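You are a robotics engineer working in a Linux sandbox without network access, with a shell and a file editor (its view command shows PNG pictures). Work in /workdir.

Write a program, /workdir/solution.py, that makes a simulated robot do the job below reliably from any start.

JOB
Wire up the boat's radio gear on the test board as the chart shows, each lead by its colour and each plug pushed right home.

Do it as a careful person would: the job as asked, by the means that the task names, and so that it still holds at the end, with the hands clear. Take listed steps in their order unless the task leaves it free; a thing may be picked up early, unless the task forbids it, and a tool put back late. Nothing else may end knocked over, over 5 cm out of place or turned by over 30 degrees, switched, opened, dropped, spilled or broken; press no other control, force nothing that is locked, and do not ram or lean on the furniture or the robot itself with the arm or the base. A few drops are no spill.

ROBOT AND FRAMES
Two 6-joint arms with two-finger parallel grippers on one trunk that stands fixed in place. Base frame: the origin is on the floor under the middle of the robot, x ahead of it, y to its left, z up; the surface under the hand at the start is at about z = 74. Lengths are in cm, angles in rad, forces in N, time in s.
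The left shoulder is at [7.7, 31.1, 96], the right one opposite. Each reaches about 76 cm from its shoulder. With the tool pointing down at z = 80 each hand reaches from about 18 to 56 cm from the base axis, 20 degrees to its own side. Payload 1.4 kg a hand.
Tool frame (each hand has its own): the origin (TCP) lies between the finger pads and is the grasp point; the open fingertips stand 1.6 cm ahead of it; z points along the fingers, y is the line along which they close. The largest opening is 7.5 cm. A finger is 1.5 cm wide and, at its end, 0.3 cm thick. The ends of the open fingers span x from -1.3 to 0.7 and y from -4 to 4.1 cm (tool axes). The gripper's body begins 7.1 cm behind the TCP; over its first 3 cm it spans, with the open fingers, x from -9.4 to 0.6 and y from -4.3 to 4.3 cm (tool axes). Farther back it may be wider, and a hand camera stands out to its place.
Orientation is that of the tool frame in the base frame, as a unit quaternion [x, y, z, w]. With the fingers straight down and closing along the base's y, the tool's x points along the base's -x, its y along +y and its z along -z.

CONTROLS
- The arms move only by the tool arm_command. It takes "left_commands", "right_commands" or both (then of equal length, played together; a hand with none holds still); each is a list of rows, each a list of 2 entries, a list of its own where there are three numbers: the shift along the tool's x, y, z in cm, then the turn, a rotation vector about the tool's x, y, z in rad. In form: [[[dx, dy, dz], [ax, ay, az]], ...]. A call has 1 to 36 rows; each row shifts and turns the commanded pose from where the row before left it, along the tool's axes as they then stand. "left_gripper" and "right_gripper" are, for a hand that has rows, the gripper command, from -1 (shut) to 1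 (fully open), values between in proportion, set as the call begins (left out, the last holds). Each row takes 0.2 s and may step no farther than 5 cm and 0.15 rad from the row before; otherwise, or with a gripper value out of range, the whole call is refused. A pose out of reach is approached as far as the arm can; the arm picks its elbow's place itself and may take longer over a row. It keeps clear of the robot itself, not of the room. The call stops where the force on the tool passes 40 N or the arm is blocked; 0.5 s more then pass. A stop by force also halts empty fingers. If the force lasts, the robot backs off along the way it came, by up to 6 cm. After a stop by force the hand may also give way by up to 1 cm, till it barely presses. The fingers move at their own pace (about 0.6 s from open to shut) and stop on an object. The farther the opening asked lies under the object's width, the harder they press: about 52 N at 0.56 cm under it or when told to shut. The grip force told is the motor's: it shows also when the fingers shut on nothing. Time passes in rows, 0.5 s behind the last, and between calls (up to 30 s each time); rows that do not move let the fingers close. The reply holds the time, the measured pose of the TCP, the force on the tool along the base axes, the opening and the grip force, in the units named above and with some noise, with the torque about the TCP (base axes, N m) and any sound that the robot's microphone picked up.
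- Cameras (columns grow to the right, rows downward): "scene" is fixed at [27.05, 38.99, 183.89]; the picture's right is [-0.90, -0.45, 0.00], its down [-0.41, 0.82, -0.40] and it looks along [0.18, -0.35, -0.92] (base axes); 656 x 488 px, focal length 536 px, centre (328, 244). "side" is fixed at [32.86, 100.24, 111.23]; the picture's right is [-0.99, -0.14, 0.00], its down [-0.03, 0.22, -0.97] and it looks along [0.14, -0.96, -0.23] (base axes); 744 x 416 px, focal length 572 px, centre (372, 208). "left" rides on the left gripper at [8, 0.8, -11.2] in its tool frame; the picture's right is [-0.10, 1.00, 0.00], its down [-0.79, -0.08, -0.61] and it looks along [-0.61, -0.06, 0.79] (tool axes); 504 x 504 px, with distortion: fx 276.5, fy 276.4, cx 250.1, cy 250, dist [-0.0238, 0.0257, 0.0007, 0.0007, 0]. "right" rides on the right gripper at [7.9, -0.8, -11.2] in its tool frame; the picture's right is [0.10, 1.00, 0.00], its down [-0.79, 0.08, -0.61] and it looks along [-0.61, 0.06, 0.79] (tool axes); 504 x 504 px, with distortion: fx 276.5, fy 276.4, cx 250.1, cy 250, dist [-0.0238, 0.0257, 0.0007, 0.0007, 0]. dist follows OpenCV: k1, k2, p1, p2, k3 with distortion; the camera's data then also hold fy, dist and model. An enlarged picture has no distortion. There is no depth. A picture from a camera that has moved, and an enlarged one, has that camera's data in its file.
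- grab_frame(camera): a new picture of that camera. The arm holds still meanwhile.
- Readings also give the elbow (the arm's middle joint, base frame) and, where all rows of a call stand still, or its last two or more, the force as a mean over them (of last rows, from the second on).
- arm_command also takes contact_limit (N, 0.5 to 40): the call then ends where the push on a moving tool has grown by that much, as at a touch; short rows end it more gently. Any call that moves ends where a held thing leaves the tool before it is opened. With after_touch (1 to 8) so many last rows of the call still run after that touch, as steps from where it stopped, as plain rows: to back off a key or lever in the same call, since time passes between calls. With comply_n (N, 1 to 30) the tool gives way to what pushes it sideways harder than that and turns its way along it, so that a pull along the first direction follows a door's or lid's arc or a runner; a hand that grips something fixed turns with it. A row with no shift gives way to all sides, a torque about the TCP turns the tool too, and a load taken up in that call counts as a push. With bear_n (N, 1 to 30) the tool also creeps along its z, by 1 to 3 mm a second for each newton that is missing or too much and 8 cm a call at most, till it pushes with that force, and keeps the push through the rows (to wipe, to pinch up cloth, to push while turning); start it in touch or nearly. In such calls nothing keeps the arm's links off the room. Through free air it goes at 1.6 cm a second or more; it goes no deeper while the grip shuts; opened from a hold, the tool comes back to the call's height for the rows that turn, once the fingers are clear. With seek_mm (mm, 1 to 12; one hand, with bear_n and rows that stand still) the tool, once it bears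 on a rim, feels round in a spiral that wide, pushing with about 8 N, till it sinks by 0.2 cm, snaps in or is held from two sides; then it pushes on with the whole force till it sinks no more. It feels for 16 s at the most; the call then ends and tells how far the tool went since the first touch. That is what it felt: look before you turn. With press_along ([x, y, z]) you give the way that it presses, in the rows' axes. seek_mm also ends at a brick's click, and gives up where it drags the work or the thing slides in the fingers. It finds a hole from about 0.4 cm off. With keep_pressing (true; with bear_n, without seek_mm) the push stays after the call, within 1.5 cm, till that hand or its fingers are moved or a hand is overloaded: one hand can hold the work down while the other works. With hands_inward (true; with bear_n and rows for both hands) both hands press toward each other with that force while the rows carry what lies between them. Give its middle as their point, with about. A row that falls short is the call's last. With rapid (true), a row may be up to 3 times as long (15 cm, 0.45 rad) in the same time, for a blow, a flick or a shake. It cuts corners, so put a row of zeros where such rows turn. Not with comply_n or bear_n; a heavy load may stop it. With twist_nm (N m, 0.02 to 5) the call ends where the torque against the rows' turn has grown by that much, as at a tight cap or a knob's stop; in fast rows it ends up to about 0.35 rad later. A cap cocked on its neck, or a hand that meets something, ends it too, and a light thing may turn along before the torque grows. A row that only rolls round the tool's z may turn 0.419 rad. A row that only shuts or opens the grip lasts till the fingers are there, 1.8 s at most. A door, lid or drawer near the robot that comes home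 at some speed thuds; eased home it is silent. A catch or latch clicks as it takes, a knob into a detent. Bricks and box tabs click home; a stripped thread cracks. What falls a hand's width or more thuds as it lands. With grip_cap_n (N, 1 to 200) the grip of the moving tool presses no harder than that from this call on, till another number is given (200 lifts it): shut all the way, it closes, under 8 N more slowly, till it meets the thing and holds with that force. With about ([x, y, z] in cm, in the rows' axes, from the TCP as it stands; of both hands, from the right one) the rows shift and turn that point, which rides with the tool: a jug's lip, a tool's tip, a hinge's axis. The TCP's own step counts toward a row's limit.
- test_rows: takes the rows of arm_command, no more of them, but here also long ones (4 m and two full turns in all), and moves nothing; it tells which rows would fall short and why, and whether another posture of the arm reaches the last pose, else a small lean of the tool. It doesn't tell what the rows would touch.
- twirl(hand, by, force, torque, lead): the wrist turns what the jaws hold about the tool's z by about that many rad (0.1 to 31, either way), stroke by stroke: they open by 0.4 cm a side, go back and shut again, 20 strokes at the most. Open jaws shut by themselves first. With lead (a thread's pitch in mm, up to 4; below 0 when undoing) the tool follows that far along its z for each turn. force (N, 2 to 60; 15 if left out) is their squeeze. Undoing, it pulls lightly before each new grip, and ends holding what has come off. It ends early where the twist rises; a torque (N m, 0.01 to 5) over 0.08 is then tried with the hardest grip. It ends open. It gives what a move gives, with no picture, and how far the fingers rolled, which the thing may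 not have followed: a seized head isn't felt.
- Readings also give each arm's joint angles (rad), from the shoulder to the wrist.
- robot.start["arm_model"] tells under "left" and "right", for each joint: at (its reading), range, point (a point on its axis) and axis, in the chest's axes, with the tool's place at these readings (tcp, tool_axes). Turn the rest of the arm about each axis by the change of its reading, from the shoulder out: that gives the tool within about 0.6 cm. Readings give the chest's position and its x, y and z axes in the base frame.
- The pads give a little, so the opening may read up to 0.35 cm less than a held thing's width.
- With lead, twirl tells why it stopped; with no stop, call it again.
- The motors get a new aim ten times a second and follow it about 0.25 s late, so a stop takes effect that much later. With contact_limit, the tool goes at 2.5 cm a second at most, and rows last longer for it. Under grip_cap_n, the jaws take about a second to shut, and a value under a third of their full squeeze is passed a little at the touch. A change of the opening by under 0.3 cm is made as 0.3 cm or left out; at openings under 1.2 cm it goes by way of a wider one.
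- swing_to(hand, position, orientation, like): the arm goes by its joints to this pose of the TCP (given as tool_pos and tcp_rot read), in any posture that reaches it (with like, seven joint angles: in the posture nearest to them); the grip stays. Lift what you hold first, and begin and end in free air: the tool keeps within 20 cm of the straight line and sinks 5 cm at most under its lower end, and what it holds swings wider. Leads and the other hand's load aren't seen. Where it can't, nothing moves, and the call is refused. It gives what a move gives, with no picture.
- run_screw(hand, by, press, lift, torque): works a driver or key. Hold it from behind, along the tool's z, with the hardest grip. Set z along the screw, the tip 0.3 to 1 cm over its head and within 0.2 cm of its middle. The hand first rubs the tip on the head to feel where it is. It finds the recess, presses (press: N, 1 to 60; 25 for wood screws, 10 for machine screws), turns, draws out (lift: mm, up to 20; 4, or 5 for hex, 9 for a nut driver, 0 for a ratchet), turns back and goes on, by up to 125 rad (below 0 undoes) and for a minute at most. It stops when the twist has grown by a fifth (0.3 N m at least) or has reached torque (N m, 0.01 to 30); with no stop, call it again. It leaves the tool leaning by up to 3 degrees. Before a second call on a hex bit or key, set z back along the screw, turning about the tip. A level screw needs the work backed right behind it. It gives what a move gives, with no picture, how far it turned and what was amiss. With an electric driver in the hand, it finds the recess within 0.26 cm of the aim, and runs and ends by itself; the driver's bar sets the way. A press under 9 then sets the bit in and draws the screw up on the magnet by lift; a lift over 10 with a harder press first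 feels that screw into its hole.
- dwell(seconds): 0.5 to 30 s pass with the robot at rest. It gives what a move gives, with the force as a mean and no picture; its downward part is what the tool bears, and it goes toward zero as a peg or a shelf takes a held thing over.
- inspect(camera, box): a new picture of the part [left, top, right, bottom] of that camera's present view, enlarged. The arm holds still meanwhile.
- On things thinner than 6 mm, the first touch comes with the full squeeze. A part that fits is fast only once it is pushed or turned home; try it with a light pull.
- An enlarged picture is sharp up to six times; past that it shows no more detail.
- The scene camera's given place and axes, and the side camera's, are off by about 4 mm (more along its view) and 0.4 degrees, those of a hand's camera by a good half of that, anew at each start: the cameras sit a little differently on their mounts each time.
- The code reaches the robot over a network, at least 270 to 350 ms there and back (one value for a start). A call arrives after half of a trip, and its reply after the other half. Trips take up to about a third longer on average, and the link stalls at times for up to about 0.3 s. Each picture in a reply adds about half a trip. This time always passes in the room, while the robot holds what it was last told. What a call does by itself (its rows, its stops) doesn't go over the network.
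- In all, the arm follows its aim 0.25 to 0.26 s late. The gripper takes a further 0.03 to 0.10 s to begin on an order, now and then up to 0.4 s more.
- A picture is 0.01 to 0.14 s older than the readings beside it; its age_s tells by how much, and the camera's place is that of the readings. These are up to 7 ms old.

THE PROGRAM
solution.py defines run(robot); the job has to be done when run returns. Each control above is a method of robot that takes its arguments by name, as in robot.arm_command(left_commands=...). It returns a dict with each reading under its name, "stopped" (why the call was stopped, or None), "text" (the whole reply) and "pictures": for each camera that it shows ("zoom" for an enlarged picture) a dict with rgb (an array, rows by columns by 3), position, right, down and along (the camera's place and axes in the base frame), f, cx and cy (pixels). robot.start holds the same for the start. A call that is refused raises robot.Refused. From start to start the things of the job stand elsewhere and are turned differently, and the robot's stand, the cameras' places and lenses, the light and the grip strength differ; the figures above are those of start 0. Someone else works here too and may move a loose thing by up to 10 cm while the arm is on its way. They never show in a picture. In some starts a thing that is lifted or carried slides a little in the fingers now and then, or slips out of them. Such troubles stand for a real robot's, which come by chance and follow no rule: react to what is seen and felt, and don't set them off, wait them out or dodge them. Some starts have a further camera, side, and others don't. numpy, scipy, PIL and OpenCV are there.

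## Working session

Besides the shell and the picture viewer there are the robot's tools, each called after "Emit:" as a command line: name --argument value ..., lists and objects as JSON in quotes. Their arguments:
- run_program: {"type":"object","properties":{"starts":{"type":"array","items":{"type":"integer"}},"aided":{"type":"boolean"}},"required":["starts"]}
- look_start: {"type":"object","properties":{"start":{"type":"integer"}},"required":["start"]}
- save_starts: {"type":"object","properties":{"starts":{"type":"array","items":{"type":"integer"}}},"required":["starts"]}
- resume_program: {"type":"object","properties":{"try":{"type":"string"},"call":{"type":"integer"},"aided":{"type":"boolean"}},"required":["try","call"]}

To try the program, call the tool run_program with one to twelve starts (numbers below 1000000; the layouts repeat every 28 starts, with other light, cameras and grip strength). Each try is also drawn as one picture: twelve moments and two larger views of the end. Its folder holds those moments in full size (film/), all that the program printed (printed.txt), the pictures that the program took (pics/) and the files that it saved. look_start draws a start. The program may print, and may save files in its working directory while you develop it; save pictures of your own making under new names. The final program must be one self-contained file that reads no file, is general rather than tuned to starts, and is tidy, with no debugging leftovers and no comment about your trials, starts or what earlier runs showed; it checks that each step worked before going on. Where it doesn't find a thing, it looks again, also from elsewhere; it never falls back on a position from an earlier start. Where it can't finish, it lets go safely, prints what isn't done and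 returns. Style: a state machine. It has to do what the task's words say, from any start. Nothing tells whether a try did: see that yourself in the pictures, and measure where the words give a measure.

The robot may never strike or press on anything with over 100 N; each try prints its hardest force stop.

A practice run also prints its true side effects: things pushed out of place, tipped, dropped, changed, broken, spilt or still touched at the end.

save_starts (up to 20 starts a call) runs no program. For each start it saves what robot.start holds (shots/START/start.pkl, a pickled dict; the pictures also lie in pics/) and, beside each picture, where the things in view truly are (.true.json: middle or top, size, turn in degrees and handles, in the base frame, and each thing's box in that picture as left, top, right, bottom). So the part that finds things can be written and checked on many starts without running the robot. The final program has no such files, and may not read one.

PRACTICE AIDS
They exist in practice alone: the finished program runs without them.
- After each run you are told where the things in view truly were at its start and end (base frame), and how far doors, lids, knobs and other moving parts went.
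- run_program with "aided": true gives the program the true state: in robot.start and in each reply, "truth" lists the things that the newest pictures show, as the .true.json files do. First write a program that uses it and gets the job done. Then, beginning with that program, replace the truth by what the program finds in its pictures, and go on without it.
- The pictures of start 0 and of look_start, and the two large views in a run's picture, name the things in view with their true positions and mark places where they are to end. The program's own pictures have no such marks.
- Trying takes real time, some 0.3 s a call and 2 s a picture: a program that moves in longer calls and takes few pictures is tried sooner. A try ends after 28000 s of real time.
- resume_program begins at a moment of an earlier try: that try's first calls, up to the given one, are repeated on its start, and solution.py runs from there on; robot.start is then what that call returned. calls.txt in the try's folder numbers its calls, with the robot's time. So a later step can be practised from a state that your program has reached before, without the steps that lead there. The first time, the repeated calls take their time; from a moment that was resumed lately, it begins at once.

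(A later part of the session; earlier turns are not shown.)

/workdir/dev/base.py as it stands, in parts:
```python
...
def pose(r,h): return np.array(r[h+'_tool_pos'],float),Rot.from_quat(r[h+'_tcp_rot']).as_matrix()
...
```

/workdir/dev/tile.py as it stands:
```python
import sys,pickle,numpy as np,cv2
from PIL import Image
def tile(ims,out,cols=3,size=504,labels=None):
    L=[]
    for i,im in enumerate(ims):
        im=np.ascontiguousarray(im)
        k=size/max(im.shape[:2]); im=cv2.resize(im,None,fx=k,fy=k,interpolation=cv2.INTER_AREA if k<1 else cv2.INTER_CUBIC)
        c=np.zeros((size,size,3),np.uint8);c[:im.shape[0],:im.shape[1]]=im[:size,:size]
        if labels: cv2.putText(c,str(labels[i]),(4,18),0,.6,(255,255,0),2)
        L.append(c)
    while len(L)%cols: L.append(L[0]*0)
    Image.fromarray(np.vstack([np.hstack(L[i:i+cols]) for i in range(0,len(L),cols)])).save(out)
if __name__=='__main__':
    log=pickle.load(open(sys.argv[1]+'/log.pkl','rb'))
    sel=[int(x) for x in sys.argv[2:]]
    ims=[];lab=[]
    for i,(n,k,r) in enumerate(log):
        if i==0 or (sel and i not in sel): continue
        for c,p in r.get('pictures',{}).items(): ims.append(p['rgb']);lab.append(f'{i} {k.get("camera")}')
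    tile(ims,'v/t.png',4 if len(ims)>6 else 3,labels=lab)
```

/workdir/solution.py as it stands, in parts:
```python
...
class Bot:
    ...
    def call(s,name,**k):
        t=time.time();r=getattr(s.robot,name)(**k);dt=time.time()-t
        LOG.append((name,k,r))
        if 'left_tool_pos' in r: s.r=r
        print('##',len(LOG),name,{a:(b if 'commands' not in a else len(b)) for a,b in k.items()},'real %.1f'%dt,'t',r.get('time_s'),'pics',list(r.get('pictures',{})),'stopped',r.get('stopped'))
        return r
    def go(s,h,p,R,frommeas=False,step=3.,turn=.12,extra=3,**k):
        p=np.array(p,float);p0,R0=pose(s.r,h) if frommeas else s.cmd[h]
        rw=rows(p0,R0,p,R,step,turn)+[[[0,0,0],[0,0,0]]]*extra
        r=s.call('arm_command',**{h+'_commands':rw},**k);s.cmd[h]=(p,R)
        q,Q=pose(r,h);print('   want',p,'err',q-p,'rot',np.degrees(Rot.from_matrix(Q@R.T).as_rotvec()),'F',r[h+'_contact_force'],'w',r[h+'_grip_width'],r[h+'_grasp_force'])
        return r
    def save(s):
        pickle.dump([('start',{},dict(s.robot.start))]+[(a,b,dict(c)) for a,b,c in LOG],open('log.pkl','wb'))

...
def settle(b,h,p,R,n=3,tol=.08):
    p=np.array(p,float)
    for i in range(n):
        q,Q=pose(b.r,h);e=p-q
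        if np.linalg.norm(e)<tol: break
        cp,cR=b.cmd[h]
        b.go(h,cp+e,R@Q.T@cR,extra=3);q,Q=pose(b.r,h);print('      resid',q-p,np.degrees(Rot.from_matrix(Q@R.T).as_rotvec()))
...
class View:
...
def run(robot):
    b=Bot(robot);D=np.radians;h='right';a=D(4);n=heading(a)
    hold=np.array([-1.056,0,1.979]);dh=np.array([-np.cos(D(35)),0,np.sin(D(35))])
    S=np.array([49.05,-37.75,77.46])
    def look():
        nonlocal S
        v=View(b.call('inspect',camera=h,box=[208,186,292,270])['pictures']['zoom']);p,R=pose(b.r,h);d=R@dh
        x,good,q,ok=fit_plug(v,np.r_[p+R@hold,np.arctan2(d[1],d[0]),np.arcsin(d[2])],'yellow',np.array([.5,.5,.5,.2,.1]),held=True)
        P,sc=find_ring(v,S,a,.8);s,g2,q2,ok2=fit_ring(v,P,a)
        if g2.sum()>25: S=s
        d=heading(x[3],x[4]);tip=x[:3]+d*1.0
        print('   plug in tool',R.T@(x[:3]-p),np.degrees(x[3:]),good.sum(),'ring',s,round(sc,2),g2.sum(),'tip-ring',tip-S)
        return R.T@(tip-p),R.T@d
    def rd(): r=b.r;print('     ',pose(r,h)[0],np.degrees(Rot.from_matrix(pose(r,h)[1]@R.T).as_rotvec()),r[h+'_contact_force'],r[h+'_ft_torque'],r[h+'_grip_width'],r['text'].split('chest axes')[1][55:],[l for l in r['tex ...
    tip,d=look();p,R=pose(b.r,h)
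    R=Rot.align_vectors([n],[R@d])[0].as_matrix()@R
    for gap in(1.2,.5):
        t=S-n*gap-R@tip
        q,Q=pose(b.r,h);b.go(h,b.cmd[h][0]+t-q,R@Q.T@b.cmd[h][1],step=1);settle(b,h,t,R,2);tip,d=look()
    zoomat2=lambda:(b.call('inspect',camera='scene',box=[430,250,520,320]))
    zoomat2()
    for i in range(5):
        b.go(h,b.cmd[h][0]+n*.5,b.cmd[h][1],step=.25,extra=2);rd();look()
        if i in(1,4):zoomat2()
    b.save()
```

View /workdir/v/t.png

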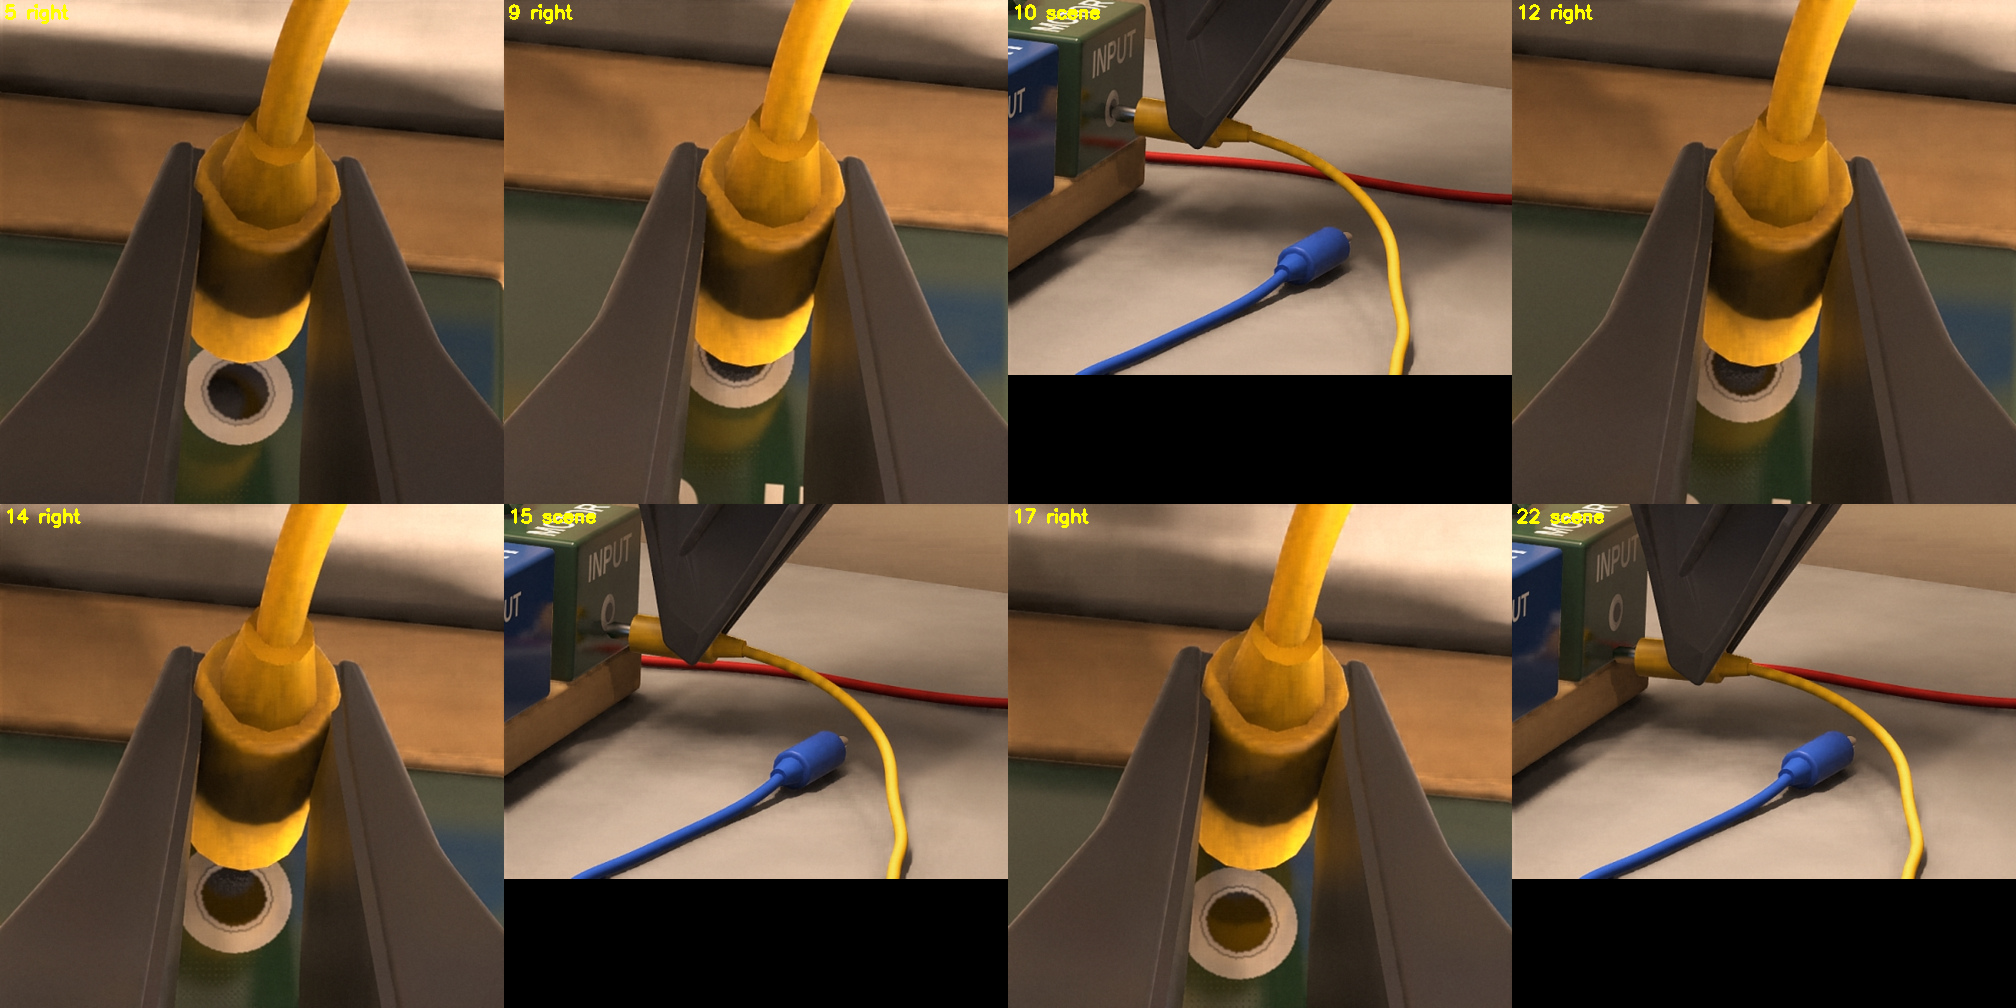

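```bash
cd /workdir
cat > /tmp/a.py <<'E'
exec(open('dev/base.py').read())
import sys;sys.path.insert(0,'dev');from ik import ik;from kin import Arm
L6=pickle.load(open('runs/006_start23/log.pkl','rb'));L7=pickle.load(open('runs/007_start23/log.pkl','rb'))
def series(log,h):
    st=log[0][2];p,R=pose(st,h);A=Arm(st['arm_model'][h],np.array([0,0,96.]));out=[]
    for i,(n,k,r) in enumerate(log[1:]):
        if h+'_commands' not in k: continue
        for d,w in k[h+'_commands']: p=p+R@d;R=R@Rot.from_rotvec(w).as_matrix()
        q=np.array(r[h+'_joint angles'])[[0,1,3,4,5,6]]
        if r['stopped']: p,R=pose(r,h);continue
        t,_,P,ax=A.fk(q);J=np.hstack([np.cross(ax,(t-P)/100),ax]);tau=J@np.r_[r[h+'_contact_force'],r[h+'_ft_torque']]
        out.append((i+1,ik(h,p,R)[0]-ik(h,*pose(r,h))[0],-tau))
    return out
for i,dq,tau in series(L6[:26]+L7[1:],'right'): print(i,dq,tau)
print(L7[20][2]['text'])
E
python3 /tmp/a.py
```

```text
2 [-0.006  0.019  0.01  -0.017  0.019  0.014] [ 0.058  0.328  0.207 -0.089 -0.088  0.058]
3 [-0.004  0.02   0.012 -0.015  0.021  0.016] [ 0.292  0.374  0.444  0.084 -0.196  0.025]
4 [-0.004  0.018  0.011 -0.014  0.019  0.01 ] [-0.079  0.287 -0.044 -0.236  0.007  0.094]
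5 [-0.003  0.016  0.009 -0.013  0.017  0.004] [-0.155 -0.01  -0.04  -0.071  0.122  0.041]
8 [-0.003  0.02   0.006 -0.017  0.017  0.005] [-0.066  0.105  0.004 -0.067  0.061 -0.008]
9 [-0.002  0.017  0.006 -0.013  0.014 -0.   ] [ 0.068  0.535  0.604  0.173 -0.137 -0.014]
10 [-0.002  0.015  0.005 -0.009  0.011 -0.006] [-0.04   0.541  0.483  0.102 -0.103  0.036]
11 [-0.002  0.013  0.003 -0.004  0.009 -0.011] [-0.135 -0.047 -0.086 -0.056  0.136  0.014]
18 [-0.001 -0.     0.001 -0.003 -0.     0.002] [-0.029 -0.168 -0.086  0.023  0.051 -0.017]
20 [-0.001 -0.019 -0.013  0.018 -0.001  0.001] [ 0.039 -0.076  0.293  0.293  0.042 -0.091]
22 [-0.007  0.018 -0.015  0.013 -0.022 -0.015] [-0.157 -0.001 -0.608 -0.373  0.106 -0.091]
23 [-0.005  0.02   0.007 -0.016 -0.018 -0.012] [ 0.142  0.243  0.22   0.072 -0.04  -0.037]
24 [-0.007  0.02   0.014 -0.023 -0.021 -0.018] [-0.191  0.52   0.522  0.21   0.082 -0.057]
25 [-0.01   0.021  0.014 -0.024 -0.026 -0.014] [-0.25   0.421  0.325  0.117  0.096 -0.038]
27 [ 0.007  0.021 -0.017  0.016  0.001  0.012] [ 0.247 -0.052 -0.625 -0.34  -0.074  0.011]
28 [ 0.008  0.021 -0.018  0.019  0.022  0.018] [ 0.282 -0.592 -1.198 -0.616 -0.094  0.049]
29 [ 0.006  0.02  -0.016  0.013  0.018  0.012] [ 0.23  -0.196 -0.795 -0.452 -0.034  0.009]
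31 [ 0.005  0.018 -0.011  0.009  0.019  0.012] [ 0.288 -0.01  -0.467 -0.266 -0.083  0.054]
32 [ 0.005  0.016 -0.007  0.005  0.021  0.013] [ 0.124  0.129 -0.087 -0.076 -0.017  0.042]
33 [ 0.005  0.015 -0.002  0.001  0.022  0.013] [ 0.286 -0.036 -0.108 -0.052 -0.131  0.109]
36 [ 0.006  0.022 -0.022  0.011  0.017  0.014] [ 0.105 -0.236 -0.981 -0.55   0.009  0.001]
38 [ 0.009  0.022 -0.029  0.005  0.015  0.014] [ 0.531 -0.402 -1.209 -0.674 -0.192  0.033]
41 [ 0.008  0.022 -0.032 -0.01   0.008  0.012] [ 0.155 -0.378 -1.576 -0.924 -0.063  0.02 ]
43 [ 0.009  0.021 -0.037 -0.021  0.006  0.013] [ 0.631 -0.25  -1.455 -0.88  -0.272  0.01 ]
45 [ 0.01   0.023 -0.039 -0.038  0.002  0.012] [ 0.559 -0.339 -1.98  -1.204 -0.174  0.024]
time_s: 66.9
left_tool_pos: [25.93, 45.17, 99.94]
left_tcp_rot: [-0.004, 1.0, 0.012, 0.004]
left_contact_force: [0.5, 0.0, -0.2]
left_mean force: [0.12, -0.16, -0.42]
left_ft_torque: [0.0, 0.02, -0.01]
left_grip_width: 7.5
left_grasp_force: 0.1
left_joint angles: [-0.55, 0.04, 0.0, 1.707, 1.377, 1.588, -0.541]
left_elbow: [8.59, 31.6, 122.4]
right_tool_pos: [45.92, -37.62, 77.5]
right_tcp_rot: [-0.027, 0.966, 0.006, 0.256]
right_contact_force: [-6.3, -0.3, 1.9]
right_mean force: [-6.32, -0.02, 1.69]
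right_ft_torque: [0.02, -0.06, 0.04]
right_grip_width: 1.07
right_grasp_force: 50.1
right_joint angles: [-0.216, 0.529, 0.0, 2.087, 0.023, 1.44, -0.239]
right_elbow: [21.0, -33.3, 118.81]
right joints allow a turn about the tool's z of: [2.269, -1.745]
chest position: [-0.01, 0.0, 95.99]
chest axes: [[1.0, 0.0, 0.0001], [0.0, 1.0, 0.0], [-0.0001, 0.0, 1.0]]
```

```bash
cd /workdir && python3 - <<'E'
s=open('solution.py').read()
s=s[:s.index("    tip,d=look();p,R=pose(b.r,h)")].replace("hold=np.array([-1.056,0,1.979])","hold=np.array([-1.33,0,2.28])").replace("if g2.sum()>25: S=s","if g2.sum()>44: S=s").replace("r['text'].split('chest axes')[1][55:],[l for l in r['text'].split('\\n') if 'sound' in l or 'hear' in l]","r['text'].split('chest axes')[1].split('\\n')[1:],[l for l in r['text'].split('\\n') if 'sound' in l or 'hear' in l]")
s+='''    tip,d=look();p,R=pose(b.r,h)
    R=Rot.align_vectors([n],[R@d])[0].as_matrix()@R
    for gap in(1.2,.5):
        t=S-n*gap-R@tip
        q,Q=pose(b.r,h);b.go(h,b.cmd[h][0]+t-q,R@Q.T@b.cmd[h][1],step=1);settle(b,h,t,R,2);tip,d=look()
    zoomat2=lambda:(b.call('inspect',camera='scene',box=[430,250,520,320]))
    t=S-R@tip
    for i in range(16):
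        q,Q=pose(b.r,h);e=t-q;e-=n*(e@n)
        b.go(h,b.cmd[h][0]+n*(.4 if i<6 else .8)+e,R@Q.T@b.cmd[h][1],step=.4,extra=2);rd();print('      depth',(pose(b.r,h)[0]-t))
        if i%3==2:look();zoomat2()
        if 'click' in b.r['text']: break
    look();zoomat2()
    b.save()
'''
open('solution.py','w').write(s)
E
```

```text
(no output)
```

Emit:
resume_program --try "006_start23" --call 25

```text
start 23: the program ran to its end; ended at 90 s after 37 calls; force stops 0; side effects: rg yellow b is still touched; picture: runs/008_start23/film.png
truly, at the start (base frame, cm): green lead middle [54.6, 15.6, 74.2]; green plug middle [36.3, 16.3, 74.6], turned 88.0 degrees; green plug middle [72.9, 14.9, 74.6], turned -92.0 degrees; blue lead middle [42.2, -17.3, 74.2]; blue plug middle [43.0, 1.0, 74.6], turned -2.0 degrees; blue plug middle [41.4, -35.6, 74.6], turned 178.0 degrees; yellow lead middle [36.4, -20.2, 74.2]; yellow plug middle [38.0, 0.4, 74.6], turned -4.0 degrees; yellow plug middle [34.9, -40.7, 74.6], turned 176.0 degrees; red lead middle [52.9, -44.6, 74.2]; red plug middle [34.9, -46.5, 74.6], turned 96.0 degrees; red plug middle [70.9, -42.9, 74.6], turned -84.0 degrees; radio test board middle [52.9, -14.7, 80.2], turned -86.0 degrees; scrap tray middle [38.5, 26.0, 75.4], turned -90.0 degrees
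truly, at the end (base frame, cm): green lead middle [54.6, 15.6, 74.2]; green plug middle [36.3, 16.3, 74.6], turned 88.0 degrees; green plug middle [72.9, 14.9, 74.6], turned -92.0 degrees; blue lead middle [42.2, -17.3, 74.2]; blue plug middle [43.0, 1.0, 74.6], turned -2.0 degrees; blue plug middle [41.5, -35.6, 74.6], turned 178.0 degrees; yellow lead middle [37.5, -24.0, 74.5]; yellow plug middle [37.4, -4.1, 74.6], turned -7.0 degrees; yellow plug middle [47.3, -37.8, 76.8], turned -89.0 degrees; red lead middle [52.9, -44.6, 74.2]; red plug middle [34.9, -46.5, 74.6], turned 96.0 degrees; red plug middle [70.9, -42.9, 74.6], turned -84.0 degrees; radio test board middle [52.9, -14.7, 80.2], turned -86.0 degrees; motor clamp middle [36.8, 42.0, 74.5], turned -95.0 degrees; new motor middle [39.4, 54.2, 75.1], turned -86.0 degrees; thumb nut middle [42.3, 42.0, 74.8], turned 0.0 degrees
 w 1.1 50.0
      [ 46.41 -37.63  78.14] [ 0.078  1.805 -0.218] [-16.7, 0.3, 9.2] [0.03, -0.26, 0.05] 1.1 [] []
      depth [ 0.564  0.155 -0.531]
## 28 inspect {'camera': 'right', 'box': [208, 186, 292, 270]} real 0.9 t None pics ['zoom'] stopped None
   plug in tool [-1.311  0.022  2.286] [ 3.69  -0.381] 14 ring [ 50.507 -37.261  77.122] 0.36 25 tip-ring [ 0.512  0.153 -0.632]
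## 29 inspect {'camera': 'scene', 'box': [430, 250, 520, 320]} real 1.0 t None pics ['zoom'] stopped None
## 30 arm_command {'right_commands': 5} real 2.0 t 81.9 pics [] stopped None
   want [ 53.791 -38.004  81.729] err [-7.301  0.354 -3.729] rot [ 2.917 15.15  -0.476] F [-17.0, -0.3, 9.5] w 1.1 49.7
      [ 46.49 -37.65  78.  ] [ 0.074  1.916 -0.217] [-17.0, -0.3, 9.5] [0.02, -0.26, 0.04] 1.1 [] []
      depth [ 0.644  0.135 -0.671]
## 31 arm_command {'right_commands': 5} real 1.8 t 83.8 pics [] stopped None
   want [ 54.596 -38.038  82.401] err [-8.056  0.398 -4.411] rot [ 2.975 16.96  -0.651] F [-17.6, -0.3, 10.2] w 1.1 50.4
      [ 46.54 -37.64  77.99] [ 0.078  1.805 -0.218] [-17.6, -0.3, 10.2] [0.02, -0.23, 0.06] 1.1 [] []
      depth [ 0.694  0.145 -0.681]
## 32 arm_command {'right_commands': 5} real 2.0 t 85.7 pics [] stopped None
   want [ 55.401 -38.079  83.082] err [-8.831  0.459 -5.092] rot [ 3.185 18.774 -0.89 ] F [-19.3, -0.5, 9.3] w 1.1 49.7
      [ 46.57 -37.62  77.99] [ 0.219  1.81  -0.297] [-19.3, -0.5, 9.3] [0.03, -0.23, 0.05] 1.1 [] []
      depth [ 0.724  0.165 -0.681]
## 33 inspect {'camera': 'right', 'box': [208, 186, 292, 270]} real 0.9 t None pics ['zoom'] stopped None
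   plug in tool [-1.453  0.014  2.184] [3.23  4.565] 16 ring [ 50.372 -37.281  77.282] 0.36 28 tip-ring [ 0.744  0.152 -0.537]
## 34 inspect {'camera': 'scene', 'box': [430, 250, 520, 320]} real 1.1 t None pics ['zoom'] stopped None
## 35 arm_command {'right_commands': 5} real 2.5 t 88.7 pics [] stopped None
   want [ 56.207 -38.137  83.763] err [-9.487  0.517 -5.993] rot [ 3.365 20.701 -1.174] F [-18.1, 0.5, 6.3] w 1.1 50.3
      [ 46.72 -37.62  77.77] [ 0.215  1.921 -0.296] [-18.1, 0.5, 6.3] [-0.03, -0.1, 0.05] 1.1 [] []
      depth [ 0.874  0.165 -0.901]
## 36 inspect {'camera': 'right', 'box': [208, 186, 292, 270]} real 1.0 t None pics ['zoom'] stopped None
   plug in tool [-1.63   0.003  2.056] [ 2.707 15.876] 18 ring [ 49.728 -37.392  77.557] 0.35 40 tip-ring [ 0.947  0.136 -0.369]
## 37 inspect {'camera': 'scene', 'box': [430, 250, 520, 320]} real 1.3 t None pics ['zoom'] stopped None
```

```bash
cd /workdir && grep -E "plug in|depth|^      \[" runs/008_start23/printed.txt | cut -c1-130 | head -34; python3 dev/tile.py runs/008_start23 9 13 14 18 19 24 29 37
```

```text
   plug in tool [-1.331  0.036  2.272] [4.273 3.567] 28 ring [ 49.029 -37.736  77.473] 0.88 57 tip-ring [-3.118 -0.275 -0.097]
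   plug in tool [-1.322  0.02   2.278] [ 4.177 -0.088] 29 ring [ 49.16  -37.552  77.429] 0.62 49 tip-ring [-1.231 -0.239  0.132]
   plug in tool [-1.332  0.019  2.271] [ 3.377 -0.361] 28 ring [ 49.262 -37.524  77.418] 0.55 39 tip-ring [-0.582 -0.043 -0.097]
      [ 45.62 -37.87  78.83] [ 0.002 -0.088 -0.135] [-2.2, 0.1, 0.5] [0.02, -0.05, 0.03] 1.07 [] []
      depth [-0.226 -0.085  0.159]
      [ 45.82 -37.77  78.73] [0.033 0.387 0.116] [-5.0, -0.7, 2.6] [-0.01, -0.12, 0.02] 1.07 [] []
      depth [-0.026  0.015  0.059]
      [ 45.84 -37.76  78.74] [ 0.198  0.613 -0.072] [-4.8, 0.2, 3.5] [0.03, -0.14, 0.06] 1.07 [] []
      depth [-0.006  0.025  0.069]
   plug in tool [-1.346  0.035  2.262] [3.649 0.476] 28 ring [ 46.666 -37.773  78.391] 0.29 21 tip-ring [-0.014  0.046  0.069]
      [ 45.89 -37.74  78.7 ] [ 0.189  0.864 -0.075] [-7.3, 0.3, 6.2] [0.02, -0.17, 0.05] 1.07 [] []
      depth [0.044 0.045 0.029]
      [ 45.91 -37.72  78.68] [ 0.189  0.864 -0.075] [-8.7, -0.5, 8.5] [-0.04, -0.18, 0.07] 1.08 [] []
      depth [0.064 0.065 0.009]
      [ 45.93 -37.74  78.67] [ 0.11   0.861 -0.216] [-9.9, 0.6, 8.5] [0.02, -0.27, 0.04] 1.08 [] []
      depth [ 0.084  0.045 -0.001]
   plug in tool [-1.371  0.017  2.244] [3.624 0.665] 29 ring [ 49.373 -37.484  77.356] 0.29 32 tip-ring [0.084 0.04  0.02 ]
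      [ 46.   -37.75  78.52] [ 0.094  1.333 -0.217] [-12.7, 0.4, 11.5] [0.08, -0.31, 0.07] 1.09 [] []
      depth [ 0.154  0.035 -0.151]
      [ 46.09 -37.71  78.2 ] [ 0.112  1.695 -0.329] [-13.1, 0.0, 10.2] [0.03, -0.29, 0.03] 1.1 [] []
      depth [ 0.244  0.075 -0.471]
      [ 46.23 -37.69  78.15] [ 0.223  1.699 -0.298] [-13.3, -0.1, 11.5] [0.0, -0.26, 0.06] 1.1 [] []
      depth [ 0.384  0.095 -0.521]
   plug in tool [-1.267  0.047  2.315] [ 4.096 -2.417] 15 ring [ 50.826 -37.255  76.906] 0.37 26 tip-ring [ 0.309  0.124 -0.7  ]
      [ 46.31 -37.66  78.09] [ 0.298  1.813 -0.156] [-15.0, -0.3, 9.1] [0.03, -0.28, 0.02] 1.1 [] []
      depth [ 0.464  0.125 -0.581]
      [ 46.35 -37.66  78.1 ] [ 0.298  1.813 -0.156] [-15.3, -0.7, 10.0] [0.02, -0.24, 0.09] 1.1 [] []
      depth [ 0.504  0.125 -0.571]
      [ 46.41 -37.63  78.14] [ 0.078  1.805 -0.218] [-16.7, 0.3, 9.2] [0.03, -0.26, 0.05] 1.1 [] []
      depth [ 0.564  0.155 -0.531]
   plug in tool [-1.311  0.022  2.286] [ 3.69  -0.381] 14 ring [ 50.507 -37.261  77.122] 0.36 25 tip-ring [ 0.512  0.153 -0.632]
      [ 46.49 -37.65  78.  ] [ 0.074  1.916 -0.217] [-17.0, -0.3, 9.5] [0.02, -0.26, 0.04] 1.1 [] []
      depth [ 0.644  0.135 -0.671]
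      [ 46.54 -37.64  77.99] [ 0.078  1.805 -0.218] [-17.6, -0.3, 10.2] [0.02, -0.23, 0.06] 1.1 [] []
```

View /workdir/v/t.png

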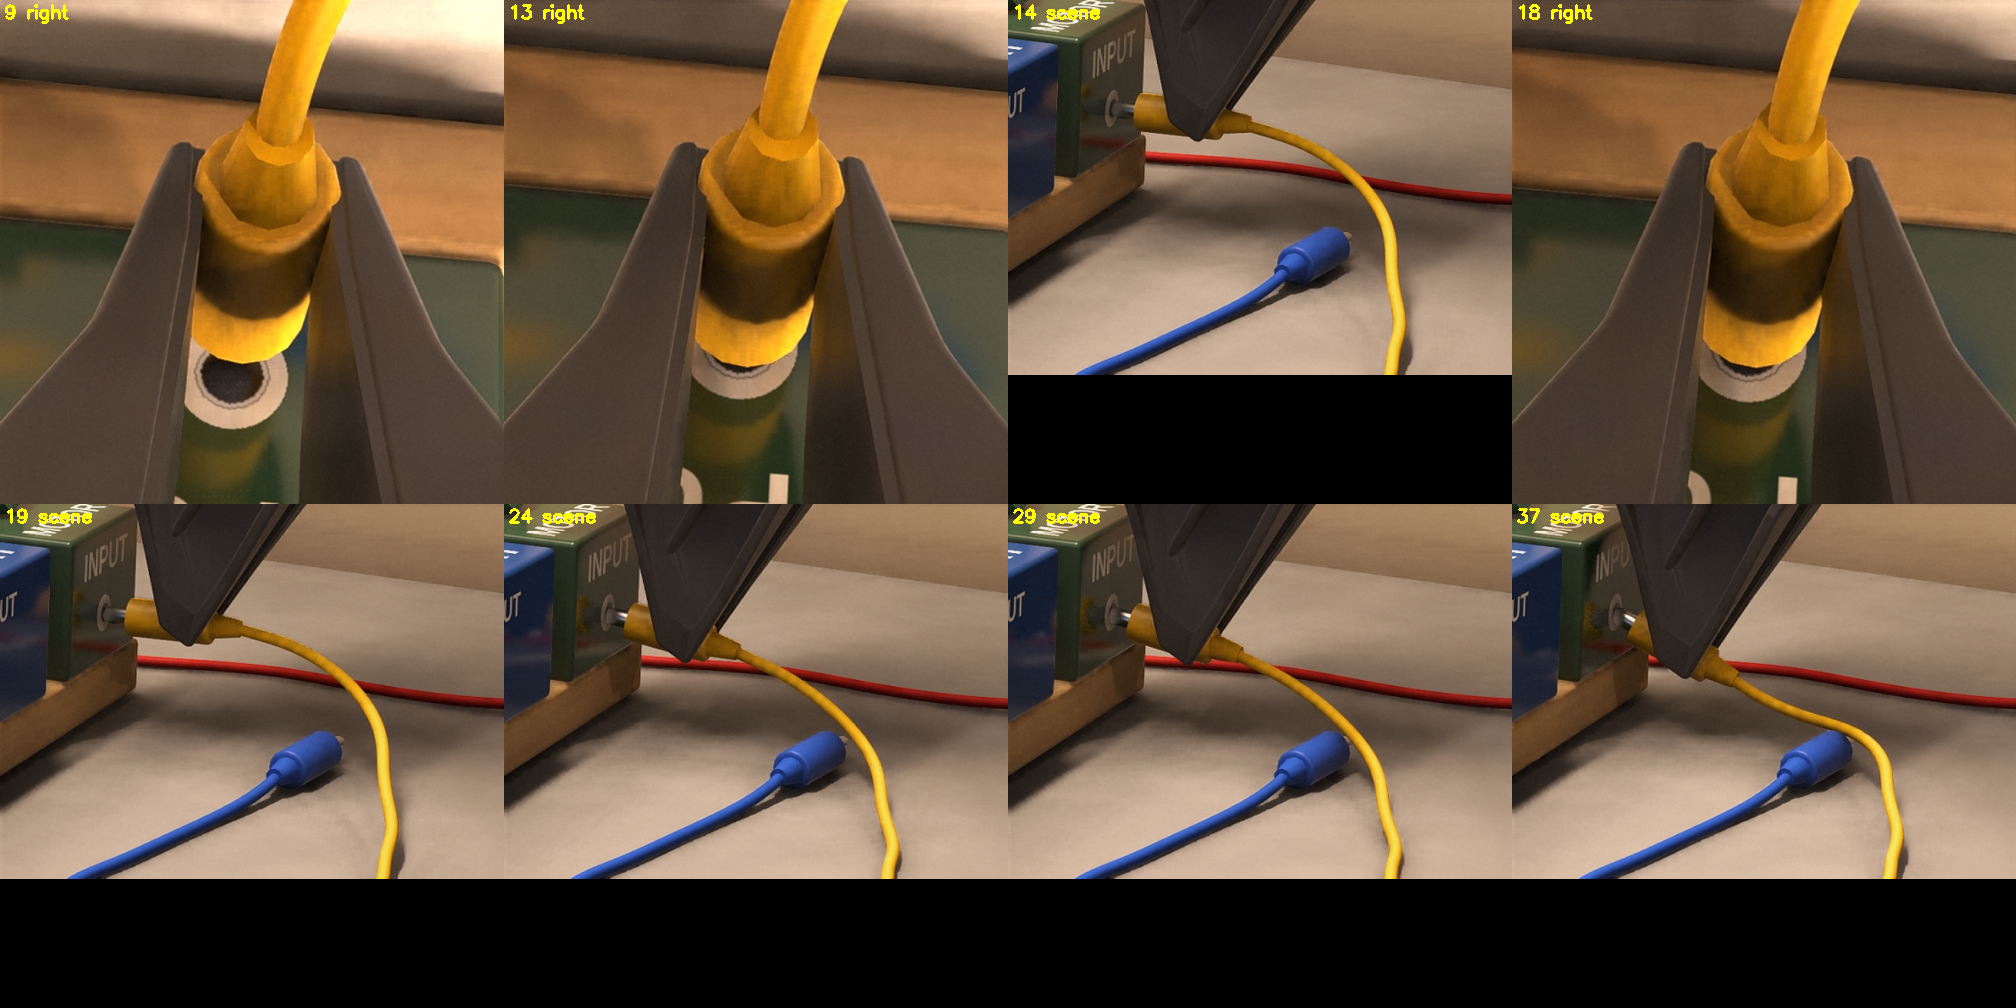

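```bash
cd /workdir && sed -i 's/007_start23/008_start23/; s/^print(L7.*//; s/^for i,dq,tau in series(L6\[:26\]+L7\[1:\],.right.): print(i,dq,tau)/S=series(L6[:26]+L7[1:],"right")[16:]\nfor i,dq,tau in S: print(i,dq,tau)\nfor j in range(6): print(j,np.polyfit([s[1][j] for s in S[6:]],[s[2][j] for s in S[6:]],1))/' /tmp/a.py && python3 /tmp/a.py
```

```text
29 [ 0.005  0.021 -0.011  0.012  0.019  0.018] [ 0.244  0.009 -0.418 -0.276 -0.045  0.021]
31 [ 0.007  0.019 -0.015  0.015  0.022  0.015] [-0.224 -0.469 -1.06  -0.578  0.109 -0.038]
32 [ 0.006  0.017 -0.016  0.015  0.016  0.011] [ 0.132 -0.138 -0.559 -0.316 -0.013  0.019]
33 [ 0.005  0.015 -0.016  0.013  0.014  0.009] [ 0.272 -0.398 -0.822 -0.417 -0.125  0.071]
35 [ 0.007  0.021 -0.018  0.01   0.014  0.009] [ 0.104 -0.134 -0.704 -0.407 -0.005  0.006]
36 [ 0.008  0.025 -0.018 -0.001  0.014  0.012] [ 0.648  0.311 -1.111 -0.744 -0.213  0.042]
37 [ 0.011  0.032 -0.023 -0.015  0.016  0.013] [ 0.233  0.665 -0.87  -0.668  0.008  0.018]
40 [ 0.012  0.037 -0.021 -0.037  0.016  0.013] [ 0.399  1.315 -1.128 -0.984 -0.031  0.005]
41 [ 0.014  0.041 -0.021 -0.057  0.016  0.013] [ 0.801  2.022 -0.984 -1.047 -0.215  0.083]
42 [ 0.014  0.046 -0.022 -0.076  0.013  0.011] [ 0.488  1.852 -1.484 -1.298 -0.023 -0.021]
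45 [ 0.017  0.053 -0.031 -0.097  0.01   0.013] [ 0.753  2.564 -1.781 -1.664 -0.034 -0.023]
46 [ 0.018  0.049 -0.035 -0.118  0.004  0.011] [ 0.978  1.964 -2.298 -1.872 -0.192 -0.016]
47 [ 0.019  0.044 -0.037 -0.14  -0.     0.01 ] [ 0.998  2.427 -2.049 -1.833 -0.213  0.027]
50 [ 0.021  0.038 -0.04  -0.164 -0.002  0.011] [ 1.25   1.21  -3.325 -2.396 -0.313 -0.019]
51 [ 0.023  0.036 -0.045 -0.188 -0.003  0.011] [ 1.37   1.487 -3.214 -2.41  -0.366  0.063]
52 [ 0.022  0.035 -0.051 -0.213 -0.01   0.011] [ 1.109  0.923 -4.035 -2.816 -0.26  -0.024]
55 [ 0.022  0.03  -0.055 -0.237 -0.016  0.012] [ 1.38   0.996 -4.04  -2.836 -0.375 -0.003]
56 [ 0.022  0.028 -0.064 -0.257 -0.022  0.013] [ 1.409  1.143 -4.12  -2.94  -0.383  0.013]
57 [ 0.022  0.027 -0.074 -0.278 -0.027  0.013] [ 1.63   0.496 -5.015 -3.386 -0.471  0.005]
60 [ 0.022  0.017 -0.078 -0.297 -0.033  0.011] [ 1.134 -0.664 -5.543 -3.525 -0.376 -0.011]
0 [95.104 -0.77 ]
1 [81.094 -1.667]
2 [77.439  0.464]
3 [ 9.841 -0.592]
4 [ 8.272 -0.209]
5 [ 8.992 -0.1  ]
```

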